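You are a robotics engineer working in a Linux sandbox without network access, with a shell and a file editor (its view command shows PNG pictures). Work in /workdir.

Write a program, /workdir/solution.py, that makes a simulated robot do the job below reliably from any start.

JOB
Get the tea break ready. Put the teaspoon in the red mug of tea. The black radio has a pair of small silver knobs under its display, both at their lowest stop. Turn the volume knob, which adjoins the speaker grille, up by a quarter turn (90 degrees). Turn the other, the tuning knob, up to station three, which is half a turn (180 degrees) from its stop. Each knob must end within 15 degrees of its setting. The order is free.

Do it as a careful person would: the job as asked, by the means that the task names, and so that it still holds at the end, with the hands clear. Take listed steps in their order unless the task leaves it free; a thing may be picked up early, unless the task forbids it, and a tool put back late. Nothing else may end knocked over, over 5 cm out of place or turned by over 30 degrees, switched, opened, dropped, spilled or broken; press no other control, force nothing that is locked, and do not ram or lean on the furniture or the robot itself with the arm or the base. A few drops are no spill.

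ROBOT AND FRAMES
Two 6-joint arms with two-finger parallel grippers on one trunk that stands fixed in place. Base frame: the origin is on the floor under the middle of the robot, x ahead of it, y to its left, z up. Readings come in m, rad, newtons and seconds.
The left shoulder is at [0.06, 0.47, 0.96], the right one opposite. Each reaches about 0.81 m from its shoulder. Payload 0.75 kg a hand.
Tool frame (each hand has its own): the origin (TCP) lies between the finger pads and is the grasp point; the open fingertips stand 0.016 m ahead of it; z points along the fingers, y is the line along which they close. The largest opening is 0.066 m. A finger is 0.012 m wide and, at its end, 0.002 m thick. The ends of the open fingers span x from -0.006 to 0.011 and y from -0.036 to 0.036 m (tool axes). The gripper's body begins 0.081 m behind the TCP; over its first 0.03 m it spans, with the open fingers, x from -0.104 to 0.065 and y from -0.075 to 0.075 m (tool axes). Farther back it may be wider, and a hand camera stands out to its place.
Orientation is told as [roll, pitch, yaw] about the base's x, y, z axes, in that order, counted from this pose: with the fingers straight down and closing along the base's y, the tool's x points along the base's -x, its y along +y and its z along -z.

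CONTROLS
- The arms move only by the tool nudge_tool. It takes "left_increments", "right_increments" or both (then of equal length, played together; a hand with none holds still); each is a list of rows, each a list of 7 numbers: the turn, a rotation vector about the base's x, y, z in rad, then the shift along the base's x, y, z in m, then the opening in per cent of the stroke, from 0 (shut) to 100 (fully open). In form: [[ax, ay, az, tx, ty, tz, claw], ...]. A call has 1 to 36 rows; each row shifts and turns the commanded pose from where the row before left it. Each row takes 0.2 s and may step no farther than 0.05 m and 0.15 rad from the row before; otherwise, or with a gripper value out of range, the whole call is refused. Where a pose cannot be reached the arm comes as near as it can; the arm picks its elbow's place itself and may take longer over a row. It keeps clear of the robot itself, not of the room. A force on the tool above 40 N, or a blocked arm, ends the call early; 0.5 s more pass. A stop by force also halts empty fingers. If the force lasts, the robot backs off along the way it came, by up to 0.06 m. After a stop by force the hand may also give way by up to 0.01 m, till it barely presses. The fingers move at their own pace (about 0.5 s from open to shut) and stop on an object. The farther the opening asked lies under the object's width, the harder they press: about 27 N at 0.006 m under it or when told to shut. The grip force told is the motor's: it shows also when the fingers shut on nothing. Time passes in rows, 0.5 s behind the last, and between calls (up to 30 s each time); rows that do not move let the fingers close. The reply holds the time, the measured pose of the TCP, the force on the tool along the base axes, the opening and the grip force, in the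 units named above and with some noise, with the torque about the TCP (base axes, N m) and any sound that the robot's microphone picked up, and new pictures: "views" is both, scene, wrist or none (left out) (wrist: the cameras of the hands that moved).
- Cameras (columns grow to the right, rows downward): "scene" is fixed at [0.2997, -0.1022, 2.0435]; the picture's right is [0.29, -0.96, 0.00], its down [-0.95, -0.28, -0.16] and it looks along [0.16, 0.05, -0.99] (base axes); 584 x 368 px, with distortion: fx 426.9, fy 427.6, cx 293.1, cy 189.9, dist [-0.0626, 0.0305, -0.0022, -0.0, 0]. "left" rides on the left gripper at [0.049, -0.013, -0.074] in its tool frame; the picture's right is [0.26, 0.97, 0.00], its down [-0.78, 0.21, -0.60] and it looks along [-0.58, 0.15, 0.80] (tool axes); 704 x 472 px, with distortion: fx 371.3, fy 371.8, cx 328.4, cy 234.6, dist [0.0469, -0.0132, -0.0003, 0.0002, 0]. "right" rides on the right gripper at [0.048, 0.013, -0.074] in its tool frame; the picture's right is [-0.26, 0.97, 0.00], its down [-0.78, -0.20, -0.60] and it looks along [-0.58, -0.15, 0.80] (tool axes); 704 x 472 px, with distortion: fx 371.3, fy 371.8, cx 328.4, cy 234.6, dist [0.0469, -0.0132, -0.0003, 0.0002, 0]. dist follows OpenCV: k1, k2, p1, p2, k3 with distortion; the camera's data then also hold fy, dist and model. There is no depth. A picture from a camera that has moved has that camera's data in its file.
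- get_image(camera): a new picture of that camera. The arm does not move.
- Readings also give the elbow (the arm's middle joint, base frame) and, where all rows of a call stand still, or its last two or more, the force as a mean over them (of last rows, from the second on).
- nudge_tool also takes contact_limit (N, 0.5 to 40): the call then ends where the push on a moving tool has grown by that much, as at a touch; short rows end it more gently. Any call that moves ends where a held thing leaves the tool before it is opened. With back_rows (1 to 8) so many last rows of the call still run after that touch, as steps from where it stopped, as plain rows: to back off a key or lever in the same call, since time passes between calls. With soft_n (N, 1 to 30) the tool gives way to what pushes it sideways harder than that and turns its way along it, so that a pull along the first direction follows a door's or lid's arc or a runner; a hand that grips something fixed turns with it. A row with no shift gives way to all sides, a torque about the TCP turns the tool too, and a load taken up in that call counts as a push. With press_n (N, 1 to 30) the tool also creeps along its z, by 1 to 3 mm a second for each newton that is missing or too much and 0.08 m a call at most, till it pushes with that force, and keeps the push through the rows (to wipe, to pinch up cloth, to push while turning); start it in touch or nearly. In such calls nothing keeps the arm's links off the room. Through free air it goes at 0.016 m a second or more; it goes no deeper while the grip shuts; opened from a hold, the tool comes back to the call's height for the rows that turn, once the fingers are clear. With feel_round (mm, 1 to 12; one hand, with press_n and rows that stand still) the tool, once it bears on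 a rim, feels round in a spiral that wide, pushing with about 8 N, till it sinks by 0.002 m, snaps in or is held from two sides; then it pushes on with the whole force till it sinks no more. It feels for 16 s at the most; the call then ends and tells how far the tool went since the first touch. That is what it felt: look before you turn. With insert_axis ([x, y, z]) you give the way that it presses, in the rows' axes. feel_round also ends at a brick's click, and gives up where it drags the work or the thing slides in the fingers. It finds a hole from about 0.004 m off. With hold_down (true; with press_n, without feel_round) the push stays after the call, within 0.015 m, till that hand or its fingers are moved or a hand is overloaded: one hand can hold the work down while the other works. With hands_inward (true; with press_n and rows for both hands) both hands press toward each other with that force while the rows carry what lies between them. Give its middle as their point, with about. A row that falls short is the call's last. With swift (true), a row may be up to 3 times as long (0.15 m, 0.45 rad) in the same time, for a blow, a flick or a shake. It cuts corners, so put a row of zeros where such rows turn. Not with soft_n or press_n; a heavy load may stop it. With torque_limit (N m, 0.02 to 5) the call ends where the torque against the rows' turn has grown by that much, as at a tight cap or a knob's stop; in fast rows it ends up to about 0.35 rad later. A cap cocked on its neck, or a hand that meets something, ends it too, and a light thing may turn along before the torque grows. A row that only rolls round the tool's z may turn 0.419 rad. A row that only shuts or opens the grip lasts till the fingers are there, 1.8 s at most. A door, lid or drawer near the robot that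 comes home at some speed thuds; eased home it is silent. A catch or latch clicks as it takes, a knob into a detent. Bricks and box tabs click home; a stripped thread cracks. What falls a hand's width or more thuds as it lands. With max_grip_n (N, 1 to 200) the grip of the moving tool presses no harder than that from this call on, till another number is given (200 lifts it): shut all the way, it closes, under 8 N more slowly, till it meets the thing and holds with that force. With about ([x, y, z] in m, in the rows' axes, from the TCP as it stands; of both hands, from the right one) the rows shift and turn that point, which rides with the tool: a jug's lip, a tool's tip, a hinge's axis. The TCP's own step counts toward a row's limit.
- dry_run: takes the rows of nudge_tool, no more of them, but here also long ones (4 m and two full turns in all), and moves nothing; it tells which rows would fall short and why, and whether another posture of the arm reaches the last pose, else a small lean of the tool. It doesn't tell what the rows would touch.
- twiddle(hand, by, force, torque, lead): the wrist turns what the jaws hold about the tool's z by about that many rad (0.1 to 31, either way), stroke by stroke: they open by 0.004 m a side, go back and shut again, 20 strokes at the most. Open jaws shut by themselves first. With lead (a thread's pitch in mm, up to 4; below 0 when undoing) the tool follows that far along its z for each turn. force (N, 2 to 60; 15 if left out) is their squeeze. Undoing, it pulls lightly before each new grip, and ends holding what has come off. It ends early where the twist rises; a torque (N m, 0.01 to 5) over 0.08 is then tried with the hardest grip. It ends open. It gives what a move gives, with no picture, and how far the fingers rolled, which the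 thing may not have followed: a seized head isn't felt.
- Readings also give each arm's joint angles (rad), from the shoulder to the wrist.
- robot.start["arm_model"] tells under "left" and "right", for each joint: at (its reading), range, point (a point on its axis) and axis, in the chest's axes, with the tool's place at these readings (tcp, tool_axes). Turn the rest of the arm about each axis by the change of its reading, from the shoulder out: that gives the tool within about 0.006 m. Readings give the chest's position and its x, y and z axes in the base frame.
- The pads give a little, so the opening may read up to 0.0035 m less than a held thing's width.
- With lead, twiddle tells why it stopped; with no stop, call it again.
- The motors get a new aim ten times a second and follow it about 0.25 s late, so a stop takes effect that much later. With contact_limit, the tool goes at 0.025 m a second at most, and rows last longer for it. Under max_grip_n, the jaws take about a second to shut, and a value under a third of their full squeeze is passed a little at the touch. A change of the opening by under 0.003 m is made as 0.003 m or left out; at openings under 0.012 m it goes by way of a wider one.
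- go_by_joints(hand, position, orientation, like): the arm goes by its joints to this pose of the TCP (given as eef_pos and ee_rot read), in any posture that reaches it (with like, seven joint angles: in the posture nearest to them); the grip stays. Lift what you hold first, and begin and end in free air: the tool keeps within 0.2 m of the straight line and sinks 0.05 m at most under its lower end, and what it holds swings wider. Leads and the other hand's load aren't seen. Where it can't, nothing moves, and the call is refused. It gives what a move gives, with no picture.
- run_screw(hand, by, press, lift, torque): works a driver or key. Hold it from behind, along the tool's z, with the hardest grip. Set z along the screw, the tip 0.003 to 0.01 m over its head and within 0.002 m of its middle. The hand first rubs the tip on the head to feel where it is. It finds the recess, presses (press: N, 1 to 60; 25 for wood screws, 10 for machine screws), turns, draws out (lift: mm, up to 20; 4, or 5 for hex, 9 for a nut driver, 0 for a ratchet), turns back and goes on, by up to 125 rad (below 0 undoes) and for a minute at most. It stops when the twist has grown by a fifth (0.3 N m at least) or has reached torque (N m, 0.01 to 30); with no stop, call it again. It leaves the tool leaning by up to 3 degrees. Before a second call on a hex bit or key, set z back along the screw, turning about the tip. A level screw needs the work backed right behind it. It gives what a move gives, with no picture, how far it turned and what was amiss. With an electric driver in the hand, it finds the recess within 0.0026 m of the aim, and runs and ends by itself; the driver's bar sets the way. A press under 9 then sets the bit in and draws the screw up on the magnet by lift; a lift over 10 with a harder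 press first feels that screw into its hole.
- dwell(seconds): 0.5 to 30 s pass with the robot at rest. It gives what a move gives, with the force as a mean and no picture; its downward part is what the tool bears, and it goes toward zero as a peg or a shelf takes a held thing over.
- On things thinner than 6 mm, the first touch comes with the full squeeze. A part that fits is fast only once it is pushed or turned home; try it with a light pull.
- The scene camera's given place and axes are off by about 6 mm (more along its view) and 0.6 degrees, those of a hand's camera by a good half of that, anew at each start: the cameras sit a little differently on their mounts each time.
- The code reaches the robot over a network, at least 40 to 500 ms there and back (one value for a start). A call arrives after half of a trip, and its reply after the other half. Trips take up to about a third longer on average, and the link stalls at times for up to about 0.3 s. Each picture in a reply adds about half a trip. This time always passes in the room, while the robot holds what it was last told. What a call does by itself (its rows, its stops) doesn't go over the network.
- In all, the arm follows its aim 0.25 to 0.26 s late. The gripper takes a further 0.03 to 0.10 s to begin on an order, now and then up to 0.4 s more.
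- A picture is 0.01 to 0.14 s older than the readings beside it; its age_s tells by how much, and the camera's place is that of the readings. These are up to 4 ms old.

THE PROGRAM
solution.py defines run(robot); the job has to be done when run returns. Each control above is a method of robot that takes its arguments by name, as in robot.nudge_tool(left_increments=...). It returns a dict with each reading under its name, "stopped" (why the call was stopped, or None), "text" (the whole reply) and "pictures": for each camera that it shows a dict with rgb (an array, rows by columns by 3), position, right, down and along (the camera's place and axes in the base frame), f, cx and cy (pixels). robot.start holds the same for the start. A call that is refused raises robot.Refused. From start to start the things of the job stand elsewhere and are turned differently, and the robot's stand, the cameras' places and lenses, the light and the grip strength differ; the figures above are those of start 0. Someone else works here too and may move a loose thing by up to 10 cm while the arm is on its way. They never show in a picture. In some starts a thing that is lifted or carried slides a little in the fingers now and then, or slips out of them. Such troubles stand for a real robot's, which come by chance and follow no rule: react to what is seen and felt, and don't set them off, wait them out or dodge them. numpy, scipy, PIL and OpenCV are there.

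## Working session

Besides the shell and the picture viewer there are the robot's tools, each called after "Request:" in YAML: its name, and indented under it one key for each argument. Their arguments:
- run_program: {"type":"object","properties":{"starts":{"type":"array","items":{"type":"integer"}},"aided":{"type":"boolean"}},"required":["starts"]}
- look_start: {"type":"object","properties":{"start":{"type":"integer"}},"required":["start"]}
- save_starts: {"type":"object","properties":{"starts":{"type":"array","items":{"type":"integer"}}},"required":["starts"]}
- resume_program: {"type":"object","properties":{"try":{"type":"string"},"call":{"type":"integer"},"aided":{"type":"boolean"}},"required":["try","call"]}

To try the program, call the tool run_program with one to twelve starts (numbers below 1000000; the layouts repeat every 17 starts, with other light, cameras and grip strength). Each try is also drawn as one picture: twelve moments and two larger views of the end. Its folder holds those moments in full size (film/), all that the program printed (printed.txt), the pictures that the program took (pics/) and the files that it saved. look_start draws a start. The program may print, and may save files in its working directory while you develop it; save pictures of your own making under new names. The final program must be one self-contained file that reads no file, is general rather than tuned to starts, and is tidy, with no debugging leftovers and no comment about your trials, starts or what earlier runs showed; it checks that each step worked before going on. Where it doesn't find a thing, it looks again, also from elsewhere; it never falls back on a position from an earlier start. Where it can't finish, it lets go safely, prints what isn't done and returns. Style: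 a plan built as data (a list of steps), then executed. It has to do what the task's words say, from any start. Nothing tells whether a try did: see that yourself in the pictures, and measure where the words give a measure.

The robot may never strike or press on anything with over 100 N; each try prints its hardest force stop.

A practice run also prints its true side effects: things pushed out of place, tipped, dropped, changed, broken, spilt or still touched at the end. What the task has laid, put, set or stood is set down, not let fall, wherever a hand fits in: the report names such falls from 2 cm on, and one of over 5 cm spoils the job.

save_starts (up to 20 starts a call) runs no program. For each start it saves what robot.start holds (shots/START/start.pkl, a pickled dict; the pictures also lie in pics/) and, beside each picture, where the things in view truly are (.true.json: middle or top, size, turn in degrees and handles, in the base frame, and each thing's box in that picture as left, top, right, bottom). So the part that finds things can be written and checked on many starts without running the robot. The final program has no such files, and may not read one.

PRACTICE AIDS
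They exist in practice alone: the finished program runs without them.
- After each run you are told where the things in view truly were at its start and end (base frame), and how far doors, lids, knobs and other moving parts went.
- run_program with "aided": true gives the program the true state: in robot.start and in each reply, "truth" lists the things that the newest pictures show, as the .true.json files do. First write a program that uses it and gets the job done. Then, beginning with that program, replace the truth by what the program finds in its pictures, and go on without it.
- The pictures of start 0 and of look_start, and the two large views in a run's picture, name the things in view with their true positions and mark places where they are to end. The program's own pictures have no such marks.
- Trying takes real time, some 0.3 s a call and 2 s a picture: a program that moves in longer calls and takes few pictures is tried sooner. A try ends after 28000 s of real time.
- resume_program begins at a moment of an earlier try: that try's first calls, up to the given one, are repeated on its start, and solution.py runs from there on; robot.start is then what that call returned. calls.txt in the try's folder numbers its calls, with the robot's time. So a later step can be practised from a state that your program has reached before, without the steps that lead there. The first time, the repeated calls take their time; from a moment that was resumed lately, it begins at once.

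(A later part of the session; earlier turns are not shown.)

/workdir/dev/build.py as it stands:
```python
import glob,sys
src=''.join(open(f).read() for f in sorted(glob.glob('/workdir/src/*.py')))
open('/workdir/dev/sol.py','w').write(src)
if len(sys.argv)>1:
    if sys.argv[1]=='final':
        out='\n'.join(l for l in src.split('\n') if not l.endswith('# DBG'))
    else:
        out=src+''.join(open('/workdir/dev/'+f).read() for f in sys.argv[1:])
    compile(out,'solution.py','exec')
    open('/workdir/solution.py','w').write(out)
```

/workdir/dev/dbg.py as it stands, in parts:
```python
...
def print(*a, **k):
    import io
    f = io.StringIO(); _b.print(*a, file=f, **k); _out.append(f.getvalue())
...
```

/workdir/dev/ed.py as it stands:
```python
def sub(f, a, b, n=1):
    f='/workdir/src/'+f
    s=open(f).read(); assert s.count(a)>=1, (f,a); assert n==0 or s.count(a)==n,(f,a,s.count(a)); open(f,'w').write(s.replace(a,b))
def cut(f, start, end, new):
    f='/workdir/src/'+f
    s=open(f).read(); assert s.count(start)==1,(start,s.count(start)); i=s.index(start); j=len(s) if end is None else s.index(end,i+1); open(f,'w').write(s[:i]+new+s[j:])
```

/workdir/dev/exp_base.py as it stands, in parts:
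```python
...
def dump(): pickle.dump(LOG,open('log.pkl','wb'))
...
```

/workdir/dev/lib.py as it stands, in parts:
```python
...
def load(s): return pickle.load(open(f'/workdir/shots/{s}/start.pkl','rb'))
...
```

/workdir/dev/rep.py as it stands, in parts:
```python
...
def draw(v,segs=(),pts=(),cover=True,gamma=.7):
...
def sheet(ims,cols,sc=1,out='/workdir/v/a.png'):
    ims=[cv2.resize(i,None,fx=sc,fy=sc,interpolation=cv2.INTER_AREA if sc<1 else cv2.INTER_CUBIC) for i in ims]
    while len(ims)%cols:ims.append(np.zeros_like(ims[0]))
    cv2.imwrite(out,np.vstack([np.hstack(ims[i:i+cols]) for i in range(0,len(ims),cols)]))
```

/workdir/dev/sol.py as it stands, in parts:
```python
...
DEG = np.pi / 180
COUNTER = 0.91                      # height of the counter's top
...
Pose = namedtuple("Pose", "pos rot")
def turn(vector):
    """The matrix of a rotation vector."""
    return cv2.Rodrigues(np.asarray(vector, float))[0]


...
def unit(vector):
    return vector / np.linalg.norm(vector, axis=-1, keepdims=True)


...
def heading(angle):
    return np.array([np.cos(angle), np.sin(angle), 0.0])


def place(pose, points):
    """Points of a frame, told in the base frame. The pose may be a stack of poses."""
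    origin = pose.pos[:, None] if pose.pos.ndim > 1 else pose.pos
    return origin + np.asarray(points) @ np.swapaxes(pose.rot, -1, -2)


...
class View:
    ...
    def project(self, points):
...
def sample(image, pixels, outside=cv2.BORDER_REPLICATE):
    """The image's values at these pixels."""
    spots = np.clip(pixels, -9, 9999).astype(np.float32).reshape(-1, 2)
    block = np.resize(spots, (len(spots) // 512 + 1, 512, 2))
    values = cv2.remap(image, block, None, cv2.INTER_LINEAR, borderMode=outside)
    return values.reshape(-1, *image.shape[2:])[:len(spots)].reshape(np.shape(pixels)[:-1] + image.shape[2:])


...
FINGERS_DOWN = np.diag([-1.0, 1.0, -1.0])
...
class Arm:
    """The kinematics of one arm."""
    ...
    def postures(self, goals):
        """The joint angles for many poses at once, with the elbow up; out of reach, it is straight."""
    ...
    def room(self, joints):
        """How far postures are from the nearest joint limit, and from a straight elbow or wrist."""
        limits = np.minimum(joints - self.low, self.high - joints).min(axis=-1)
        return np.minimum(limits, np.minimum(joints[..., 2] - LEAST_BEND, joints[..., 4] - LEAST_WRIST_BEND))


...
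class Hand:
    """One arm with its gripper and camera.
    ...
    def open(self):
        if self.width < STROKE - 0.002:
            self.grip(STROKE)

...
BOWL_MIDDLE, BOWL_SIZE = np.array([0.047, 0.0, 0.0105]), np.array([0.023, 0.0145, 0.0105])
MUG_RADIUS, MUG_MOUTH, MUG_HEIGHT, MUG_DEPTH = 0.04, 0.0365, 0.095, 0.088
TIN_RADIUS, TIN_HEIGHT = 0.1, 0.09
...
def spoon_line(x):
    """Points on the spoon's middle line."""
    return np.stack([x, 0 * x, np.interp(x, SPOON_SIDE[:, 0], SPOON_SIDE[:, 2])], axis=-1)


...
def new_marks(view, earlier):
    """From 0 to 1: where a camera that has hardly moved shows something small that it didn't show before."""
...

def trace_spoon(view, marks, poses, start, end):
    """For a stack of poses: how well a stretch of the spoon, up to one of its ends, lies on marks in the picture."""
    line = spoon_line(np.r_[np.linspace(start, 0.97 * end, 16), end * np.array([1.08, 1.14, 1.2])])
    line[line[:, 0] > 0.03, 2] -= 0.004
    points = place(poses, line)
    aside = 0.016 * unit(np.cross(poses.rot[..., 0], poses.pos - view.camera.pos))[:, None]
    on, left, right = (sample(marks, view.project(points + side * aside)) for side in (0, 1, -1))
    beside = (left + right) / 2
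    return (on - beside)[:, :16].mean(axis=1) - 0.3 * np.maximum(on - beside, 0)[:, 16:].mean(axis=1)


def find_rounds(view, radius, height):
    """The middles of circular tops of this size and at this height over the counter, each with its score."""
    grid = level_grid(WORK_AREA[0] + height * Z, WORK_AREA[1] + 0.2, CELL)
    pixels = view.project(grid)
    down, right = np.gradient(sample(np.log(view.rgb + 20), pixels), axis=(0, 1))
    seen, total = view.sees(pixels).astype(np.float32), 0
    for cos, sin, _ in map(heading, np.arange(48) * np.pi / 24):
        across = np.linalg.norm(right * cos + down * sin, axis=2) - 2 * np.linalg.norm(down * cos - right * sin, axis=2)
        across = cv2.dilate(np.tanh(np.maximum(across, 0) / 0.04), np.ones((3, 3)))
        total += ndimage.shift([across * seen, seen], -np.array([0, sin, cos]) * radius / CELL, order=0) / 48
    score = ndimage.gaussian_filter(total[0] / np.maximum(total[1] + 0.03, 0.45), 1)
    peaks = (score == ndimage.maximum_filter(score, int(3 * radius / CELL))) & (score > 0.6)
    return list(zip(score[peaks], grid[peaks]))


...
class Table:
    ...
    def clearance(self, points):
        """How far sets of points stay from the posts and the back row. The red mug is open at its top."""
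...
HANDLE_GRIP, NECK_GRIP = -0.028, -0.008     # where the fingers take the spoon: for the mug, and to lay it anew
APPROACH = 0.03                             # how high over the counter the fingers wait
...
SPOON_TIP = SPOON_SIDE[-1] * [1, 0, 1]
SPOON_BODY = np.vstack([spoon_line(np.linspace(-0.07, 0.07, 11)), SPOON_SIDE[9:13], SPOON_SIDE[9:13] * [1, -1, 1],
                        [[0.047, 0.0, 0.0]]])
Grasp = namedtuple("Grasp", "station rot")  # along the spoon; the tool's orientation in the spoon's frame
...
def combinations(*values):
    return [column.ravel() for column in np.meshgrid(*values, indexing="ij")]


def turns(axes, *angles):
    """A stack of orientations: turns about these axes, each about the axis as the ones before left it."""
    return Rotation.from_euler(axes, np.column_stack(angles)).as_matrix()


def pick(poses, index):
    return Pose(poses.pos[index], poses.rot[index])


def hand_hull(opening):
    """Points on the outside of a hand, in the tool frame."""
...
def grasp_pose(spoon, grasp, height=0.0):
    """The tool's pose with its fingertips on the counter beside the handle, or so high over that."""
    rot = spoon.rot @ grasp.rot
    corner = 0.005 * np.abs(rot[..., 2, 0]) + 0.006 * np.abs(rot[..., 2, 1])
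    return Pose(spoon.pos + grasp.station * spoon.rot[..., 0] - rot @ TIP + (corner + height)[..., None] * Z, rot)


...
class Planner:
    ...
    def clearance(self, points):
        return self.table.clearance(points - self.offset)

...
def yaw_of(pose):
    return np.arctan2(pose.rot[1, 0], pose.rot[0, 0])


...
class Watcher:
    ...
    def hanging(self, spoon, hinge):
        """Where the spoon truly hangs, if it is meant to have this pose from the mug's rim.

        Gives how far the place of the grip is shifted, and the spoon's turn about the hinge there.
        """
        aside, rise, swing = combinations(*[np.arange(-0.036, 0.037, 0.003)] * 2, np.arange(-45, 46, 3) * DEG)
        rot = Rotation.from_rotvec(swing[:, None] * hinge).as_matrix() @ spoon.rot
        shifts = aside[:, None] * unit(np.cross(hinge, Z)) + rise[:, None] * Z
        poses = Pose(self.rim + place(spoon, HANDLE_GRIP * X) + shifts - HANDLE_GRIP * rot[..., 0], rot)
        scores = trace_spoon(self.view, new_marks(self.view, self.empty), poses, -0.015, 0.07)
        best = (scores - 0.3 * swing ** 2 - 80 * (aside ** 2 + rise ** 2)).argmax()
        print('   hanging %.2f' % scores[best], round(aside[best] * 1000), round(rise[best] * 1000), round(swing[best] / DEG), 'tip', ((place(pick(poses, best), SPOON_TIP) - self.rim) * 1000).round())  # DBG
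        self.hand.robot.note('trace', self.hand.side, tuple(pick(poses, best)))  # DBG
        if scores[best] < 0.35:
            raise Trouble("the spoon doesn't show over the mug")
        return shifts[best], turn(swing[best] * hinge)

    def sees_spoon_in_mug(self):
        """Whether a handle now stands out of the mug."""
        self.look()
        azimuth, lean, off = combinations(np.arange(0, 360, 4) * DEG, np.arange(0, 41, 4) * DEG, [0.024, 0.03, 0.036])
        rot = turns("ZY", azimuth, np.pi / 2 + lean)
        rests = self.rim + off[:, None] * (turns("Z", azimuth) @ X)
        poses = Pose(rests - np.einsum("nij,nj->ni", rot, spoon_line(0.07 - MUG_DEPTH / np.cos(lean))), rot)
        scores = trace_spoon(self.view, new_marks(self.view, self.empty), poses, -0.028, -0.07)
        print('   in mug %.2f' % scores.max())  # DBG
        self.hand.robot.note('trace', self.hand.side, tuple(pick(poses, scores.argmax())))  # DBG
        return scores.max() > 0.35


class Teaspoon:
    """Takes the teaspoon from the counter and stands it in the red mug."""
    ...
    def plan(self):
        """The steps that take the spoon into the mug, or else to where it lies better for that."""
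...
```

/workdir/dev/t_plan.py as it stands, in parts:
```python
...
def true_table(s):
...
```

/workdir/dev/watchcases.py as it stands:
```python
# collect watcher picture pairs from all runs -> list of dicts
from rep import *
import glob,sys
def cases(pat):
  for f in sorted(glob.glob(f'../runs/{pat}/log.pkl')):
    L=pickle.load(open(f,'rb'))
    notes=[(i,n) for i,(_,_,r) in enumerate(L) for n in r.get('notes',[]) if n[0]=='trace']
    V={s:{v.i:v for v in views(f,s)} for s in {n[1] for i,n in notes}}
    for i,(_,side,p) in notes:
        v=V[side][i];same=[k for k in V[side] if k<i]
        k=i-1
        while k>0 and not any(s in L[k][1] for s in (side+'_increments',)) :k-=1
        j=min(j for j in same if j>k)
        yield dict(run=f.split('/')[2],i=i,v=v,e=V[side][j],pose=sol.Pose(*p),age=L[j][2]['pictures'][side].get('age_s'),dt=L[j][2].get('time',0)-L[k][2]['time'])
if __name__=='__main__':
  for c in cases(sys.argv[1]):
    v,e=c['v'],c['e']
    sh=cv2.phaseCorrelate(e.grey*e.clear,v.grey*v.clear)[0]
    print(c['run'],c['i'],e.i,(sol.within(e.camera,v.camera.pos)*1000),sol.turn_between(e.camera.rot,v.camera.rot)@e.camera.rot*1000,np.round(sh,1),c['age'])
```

View /workdir/v/a.png

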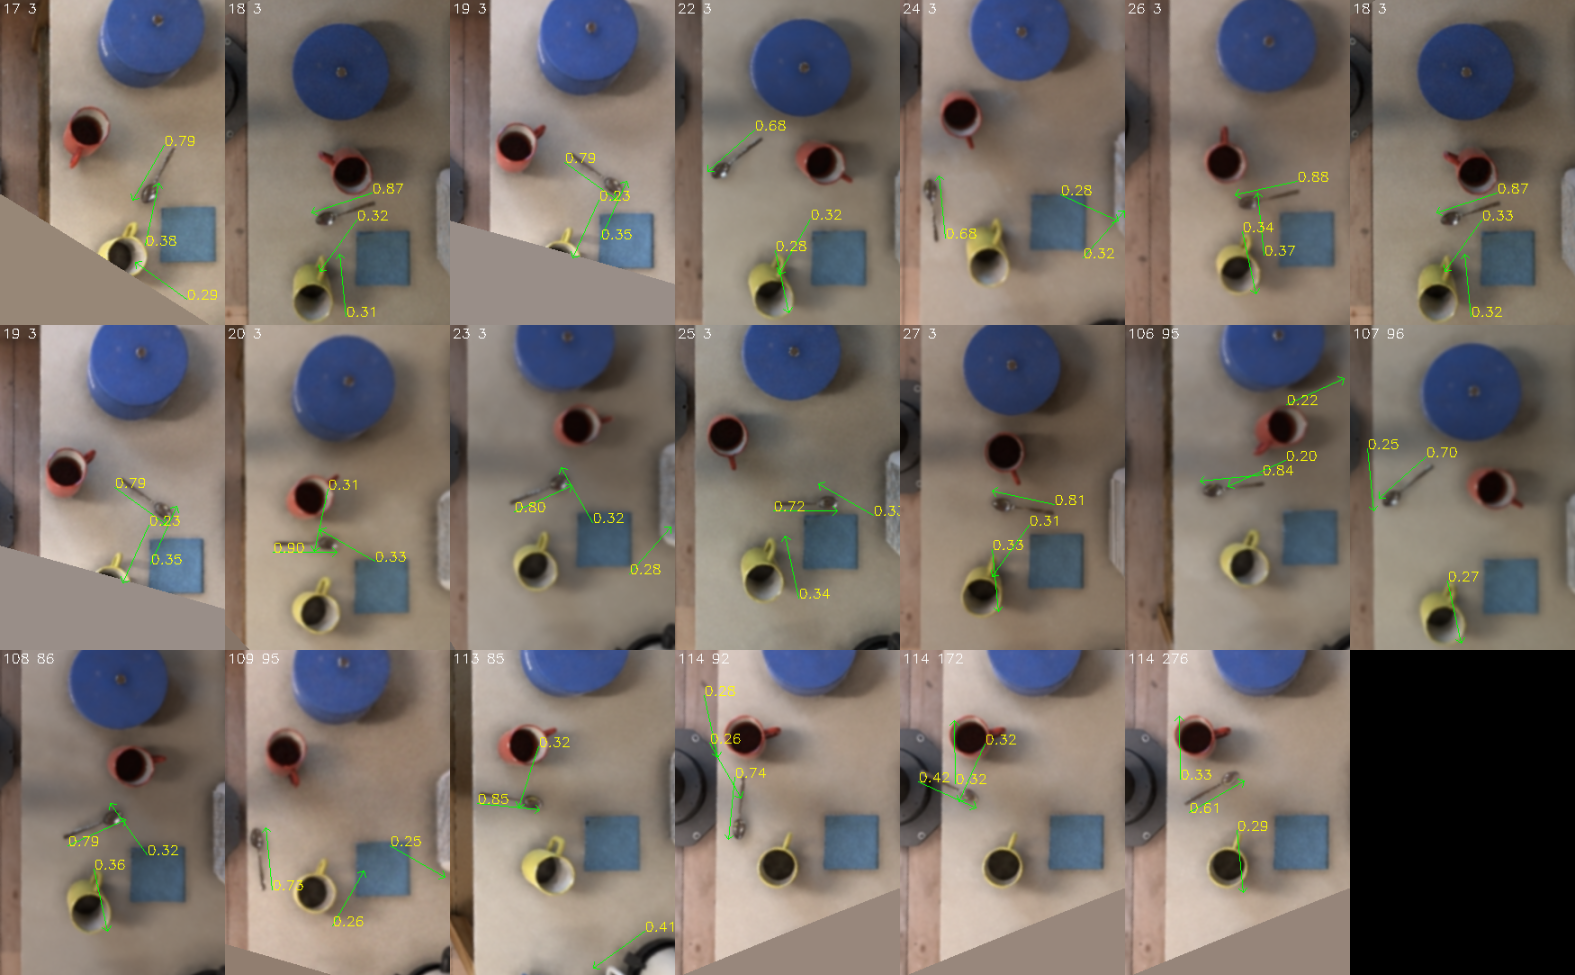

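```bash
cd /workdir/dev && cat > t_moved.py <<'E'
from lib import *
import sol,rep,time,sys
from sol import *
from t_plan import true_table
np.set_printoptions(precision=2,suppress=True,linewidth=200)
rng=np.random.default_rng(int(sys.argv[1]));res=[]
for s in range(17):
    class R:start=load(s)
    tb,sp=true_table(s);tb.unseen=0
    H=[Hand(R,side) for side in ('left','right')]
    for k in range(int(sys.argv[2])):
        while True:
            if k%2==0: p=Pose(sp.pos+rng.uniform(.04,.1)*heading(rng.uniform(0,7)),turn(Z*rng.normal()*.1)@sp.rot)
            else: p=Pose(tb.mug*[1,1,0]+Z*.91+rng.uniform(.05,.16)*heading(rng.uniform(0,7)),turn(Z*rng.uniform(0,7)))
            b=place(p,SPOON_BODY);gap=tb.clearance(b)
            if gap>0 and np.linalg.norm((b-tb.mug)[:,:2],axis=1).min()>.04 and place(p,.01*X)[0]>tb.front+.005:break
        T=Teaspoon(R,H);T.table,T.pose=tb,p;t=time.time()
        sol.print=lambda *a,**k:res.append(a) and None
        try: T.plan();a=res.pop();res.append((s,k%2,gap,min(a[2]),a[1],a[3],p,time.time()-t))
        except Trouble: res.append((s,k%2,gap,np.inf,'','',p,time.time()-t))
pickle.dump([r[:6]+(tuple(r[6]),r[7]) for r in res],open('moved%s.pkl'%sys.argv[1],'wb'))
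for m in (0,1):
    for lo,hi in ((0,.01),(.01,.025),(.025,1)):
        r=[x for x in res if x[1]==m and lo<=x[2]<hi]
        print('moved' if m==0 else 'dropped',lo,len(r),'none',sum(np.isinf(x[3]) for x in r),'relay',sum(x[5]=='lay_down' for x in r),'right',sum(x[4]=='right' for x in r),'cost>4',sum(4<x[3]<np.inf for x in r))
print('time',np.mean([x[7] for x in res]))
for x in res:
    if np.isinf(x[3]):print(x[0],x[1],'gap %.0f'%(1000*x[2]),x[6].pos[:2],round(yaw_of(x[6])/DEG),end=' | ')
E
time python3 t_moved.py 1 10
```

```text
moved 0 8 none 1 relay 3 right 1 cost>4 0
moved 0.01 26 none 2 relay 12 right 0 cost>4 1
moved 0.025 51 none 1 relay 17 right 1 cost>4 0
dropped 0 22 none 13 relay 4 right 2 cost>4 1
dropped 0.01 23 none 12 relay 4 right 4 cost>4 2
dropped 0.025 40 none 7 relay 14 right 1 cost>4 2
time 0.8605379329008215
0 1 gap 13 [0.4  0.01] -144 | 0 1 gap 17 [0.36 0.  ] -18 | 0 1 gap 14 [0.43 0.02] -86 | 1 1 gap 9 [0.48 0.06] 9 | 2 1 gap 19 [0.47 0.04] -69 | 3 1 gap 19 [0.44 0.06] 11 | 3 1 gap 9 [0.46 0.07] -117 | 4 0 gap 22 [0.48 0.07] 173 | 5 1 gap 1 [0.59 0.11] 33 | 5 1 gap 17 [ 0.59 -0.04] 136 | 5 1 gap 13 [0.62 0.16] 67 | 6 1 gap 13 [0.44 0.  ] -135 | 6 1 gap 8 [ 0.42 -0.04] 151 | 7 1 gap 31 [ 0.47 -0.05] 20 | 7 1 gap 4 [ 0.45 -0.01] 1 | 8 1 gap 35 [ 0.34 -0.11] -144 | 9 0 gap 37 [0.57 0.09] 161 | 9 1 gap 29 [0.5  0.11] -51 | 10 1 gap 29 [0.54 0.03] 85 | 10 1 gap 28 [0.58 0.02] 32 | 10 1 gap 10 [0.38 0.01] 144 | 11 1 gap 0 [ 0.45 -0.05] -25 | 11 0 gap 16 [0.36 0.01] 7 | 12 1 gap 8 [ 0.34 -0.15] -127 | 12 1 gap 9 [ 0.5  -0.07] 109 | 12 1 gap 3 [ 0.47 -0.13] 161 | 12 1 gap 6 [ 0.53 -0.04] 10 | 13 1 gap 5 [ 0.46 -0.02] 159 | 13 1 gap 19 [ 0.53 -0.12] 4 | 13 1 gap 14 [ 0.42 -0.02] -37 | 14 1 gap 40 [0.54 0.01] 149 | 14 1 gap 15 [0.54 0.  ] 123 | 15 1 gap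 11 [0.6  0.09] 25 | 15 0 gap 4 [0.49 0.24] 12 | 15 1 gap 7 [0.55 0.05] 134 | 15 1 gap 70 [0.59 0.11] 91 | 
real	2m58.176s
user	2m52.596s
sys	0m5.762s
```

```bash
cd /workdir/dev && cat > t_tight.py <<'E'
from lib import *
import sol,rep,time,sys
from sol import *
from t_plan import true_table
res=[r for r in pickle.load(open('moved1.pkl','rb')) if np.isinf(r[3])]
TB={}
def feas(s,p,stations,tilts,rolls,skews,opening,least,elbow):
    if s not in TB:
        class R:start=load(s)
        TB[s]=(true_table(s)[0],[Arm(R.start,side) for side in ('left','right')])
    tb,arms=TB[s];n=0
    tilt,roll,spin,skew=combinations(np.array(tilts)*DEG,np.array(rolls)*DEG,[0,np.pi],np.array(skews)*DEG)
    for st in stations:
        g=Grasp(st,turns('XYZ',roll,-tilt,spin+skew)@FINGERS_DOWN)
        for arm in arms:
            ok=np.ones(len(tilt),bool)
            for h in (0,APPROACH):
                t=grasp_pose(p,g,h);q=arm.postures(t);ok&=(arm.room(q)>.02)&(q[:,2]>elbow)
                if not ok.any():break
                hull=hand_hull(opening);pts=place(pick(t,ok),hull)
                ok[ok]=(tb.clearance(pts)>least)&(pts[:,hull[:,2]<-.05,2].min(axis=1)>COUNTER+.015)
            n+=ok.sum()
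    return n>0
T,Rl=range(-40,41,8),range(-24,25,8)
base=dict(stations=[-.008],tilts=T,rolls=Rl,skews=[0],opening=.04,least=.009,elbow=.7)
S3=[-.058,-.033,-.008,.012]
for name,ch in [('base',{}),('stations',dict(stations=S3)),('+bowl',dict(stations=S3+[.047])),('st+least',dict(stations=S3,least=.003)),('st+open',dict(stations=S3,opening=.024)),('st+elbow',dict(stations=S3,elbow=.55)),
   ('st+skew',dict(stations=S3,skews=[-25,0,25])),('st+roll',dict(stations=S3,rolls=range(-40,41,8))),('st+tilt',dict(stations=S3,tilts=range(-56,57,8))),
   ('st+skew+roll',dict(stations=S3,skews=[-25,0,25],rolls=range(-32,33,8))),('st+skew+roll+least',dict(stations=S3,skews=[-25,0,25],rolls=range(-32,33,8),least=.003)),
   ('all',dict(stations=S3+[.047],skews=[-25,0,25],rolls=range(-32,33,8),least=.003,opening=.03,elbow=.6))]:
    r=[feas(x[0],Pose(*x[6]),**{**base,**ch}) for x in res]
    print(name,sum(r),'of',len(r),''.join('.x'[not k] for k in r),flush=True)
E
time python3 t_tight.py
```

```text
base 3 of 36 xxxxxxxxxxxxxxx..xxxxxx.xxxxxxxxxxxx
stations 18 of 36 ..xx....xxx..xx..xxx.x..xxx.x.x.x.x.
+bowl 21 of 36 ..xx....xxx..x...x.x.x...xx.x.x.x.x.
st+least 23 of 36 ..xx....xxx..x....xx....xx..x...x.x.
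st+open 19 of 36 ..xx....xxx..xx...xx.x..xxx.x.x.x.x.
st+elbow 21 of 36 ..xx....xxx..x....xx.x..xxx.x...x.x.
st+skew 20 of 36 ..xx....xxx..x....xx.x..xxx.x.x.x.x.
st+roll 22 of 36 ..xx....xxx......xxx....xx..x.x.x.x.
st+tilt 18 of 36 ..xx....xxx..xx..xxx.x..xxx.x.x.x.x.
st+skew+roll 23 of 36 ..xx....xx...x....xx....xxx.x...x.x.
st+skew+roll+least 27 of 36 ...x....xx........xx....xx..x.....x.
all 30 of 36 ...x....xx.........x.....x........x.
real	0m38.599s
user	0m37.908s
sys	0m0.924s
```

```bash
cd /workdir/dev && python3 - <<'E'
from ed import *
f='60_table_eye.py'
cut(f,'def trace_spoon(','def find_rounds','''def trace_spoon(view, marks, poses, stencil):
    """For a stack of poses: how well the marks in a picture fit a spoon there."""
    aside = unit(np.cross(poses.rot[..., 0], poses.pos - view.camera.pos))[:, None] / 1000
    scores = 0
    for weight, stations, offsets in stencil:
        line = spoon_line(np.array(stations) / 1000)
        line[line[:, 0] > 0.03, 2] -= 0.004
        points = np.concatenate([place(poses, line) + offset * aside for offset in offsets], axis=1)
        scores += weight * sample(marks, view.project(points)).mean(axis=1)
    return scores


''')
sub(f,'''MUG_RADIUS, MUG_MOUTH''','''# Where a spoon leaves marks in a picture and where not: a weight, then millimetres along the spoon and beside it.
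BOWL_STENCIL = [(0.65, range(32, 67, 5), (-3, 0, 3)), (-0.3, range(34, 67, 10), (-22, 22)), (-0.35, (76, 81), (-4, 0, 4)),
                (0.35, range(-15, 23, 5), (0,)), (-0.35, range(-15, 19, 11), (-11, 11))]
HANDLE_STENCIL = [(1, range(-68, -27, 3), (0,)), (-1, range(-68, -27, 5), (-16, 16)), (-0.2, (-76, -80, -84), (0,))]
MUG_RADIUS, MUG_MOUTH''')
sub('80_spoon.py','poses, -0.015, 0.07)','poses, BOWL_STENCIL)')
sub('80_spoon.py','poses, -0.028, -0.07)','poses, HANDLE_STENCIL)')
E
python3 build.py; cat > t_hang.py <<'E'
from watchcases import *
from sol import *
import sol
ims=[]
for c in cases(sys.argv[1]):
    v,e,p=c['v'],c['e'],c['pose']
    m=new_marks(v,e)
    if place(p,SPOON_TIP)[2]<.97: continue
    hinge=p.rot[:,1]
    aside, rise, swing = combinations(*[np.arange(-0.036, 0.037, 0.003)] * 2, np.arange(-45, 46, 3) * DEG)
    rot = Rotation.from_rotvec(swing[:, None] * hinge).as_matrix() @ p.rot
    shifts = aside[:, None] * unit(np.cross(hinge, Z)) + rise[:, None] * Z
    poses = Pose(place(p, HANDLE_GRIP * X) + shifts - HANDLE_GRIP * rot[..., 0], rot)
    sc=trace_spoon(v,m,poses,BOWL_STENCIL);b=sc.argmax();tips=place(poses,SPOON_TIP[None])[:,0]
    far=np.linalg.norm(v.project(tips)-v.project(tips[b]),axis=1)>35
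    print(c['run'][9:],c['i'],'%.2f rival %.2f'%(sc[b],sc[far].max()),((tips[b]-place(p,SPOON_TIP))*1000).round(),end=' | ')
    line=place(pick(poses,b),spoon_line(np.linspace(-.02,.07,10)))
    u=v.project(tips[b]).astype(int);x0=np.clip(u[0]-60,0,580);y0=np.clip(u[1]-50,0,300)
    A=draw(v,[np.stack([line,line],1)],cover=False)[y0:y0+170,x0:x0+120];B=np.repeat((m*255).astype(np.uint8)[...,None],3,2)[y0:y0+170,x0:x0+120]
    ims.append(np.vstack([A,B]))
sheet(ims,13,1)
E
python3 t_hang.py '02[012]*'
```

```text
17 71 0.85 rival 0.57 [ 2.  4. -7.] | 17 118 0.86 rival 0.52 [-1.  5. -7.] | 17 121 0.84 rival 0.57 [ -0.  -0. -14.] | 18 66 0.76 rival 0.41 [ 2. -7.  4.] | 18 69 0.75 rival 0.46 [27. -5. 24.] | 18 72 0.79 rival 0.43 [-8. 22. 16.] | 18 75 0.50 rival 0.27 [-58.  49.  44.] | 18 78 0.84 rival 0.54 [ 4. -3. 12.] | 18 125 0.68 rival 0.35 [-1.  4.  0.] | 18 128 0.68 rival 0.61 [ 5. -2. 20.] | 18 131 0.65 rival 0.38 [  9. -11.  13.] | 18 134 0.64 rival 0.36 [  9. -24.  14.] | 22 62 0.53 rival 0.37 [-25.  67.  10.] | 22 65 0.78 rival 0.53 [ -2.   2. -20.] | 22 68 0.54 rival 0.33 [-67.  25.  26.] | 22 71 0.71 rival 0.56 [ 1. -1. -5.] | 22 74 0.54 rival 0.35 [ 2. -1. -3.] | 24 79 0.88 rival 0.48 [ 8. -5.  8.] | 26 67 0.73 rival 0.41 [-0. -4.  4.] | 18 38 0.73 rival 0.52 [ 2. -5.  7.] | 19 34 0.90 rival 0.55 [-1. -1. -2.] | 20 32 0.90 rival 0.55 [-1. -2. -1.] | 23 33 0.66 rival 0.40 [ 2. -1. -1.] | 25 35 0.76 rival 0.47 [ 0.  0. -3.] | 27 34 0.71 rival 0.46 [ 1. -1. -5.] | 106 170 0.86 rival 0.54 [ 2. -1. -4.] | 106 172 0.81 rival 0.44 [ 0.  0. -3.] | 107 158 0.79 rival 0.57 [ 0.  0. -9.] | 107 160 0.89 rival 0.57 [ 4. -5. -6.] | 108 115 0.72 rival 0.46 [ 0.  0. -3.] | 108 117 0.61 rival 0.37 [ 0.  0. -3.] | 109 123 0.69 rival 0.40 [-1.  2.  5.] | 109 125 0.81 rival 0.46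 [ 1. -2. -5.] | 113 109 0.85 rival 0.47 [ 0.  0. -3.] | 113 111 0.71 rival 0.44 [-1.  5. -5.] | 114 302 0.67 rival 0.46 [-1.  0.  5.] | 114 304 0.63 rival 0.45 [-5.  3. 27.] | 114 306 0.61 rival 0.51 [ 2. -1. 23.] | 114 308 0.64 rival 0.43 [-1.  0. 26.] | 
```

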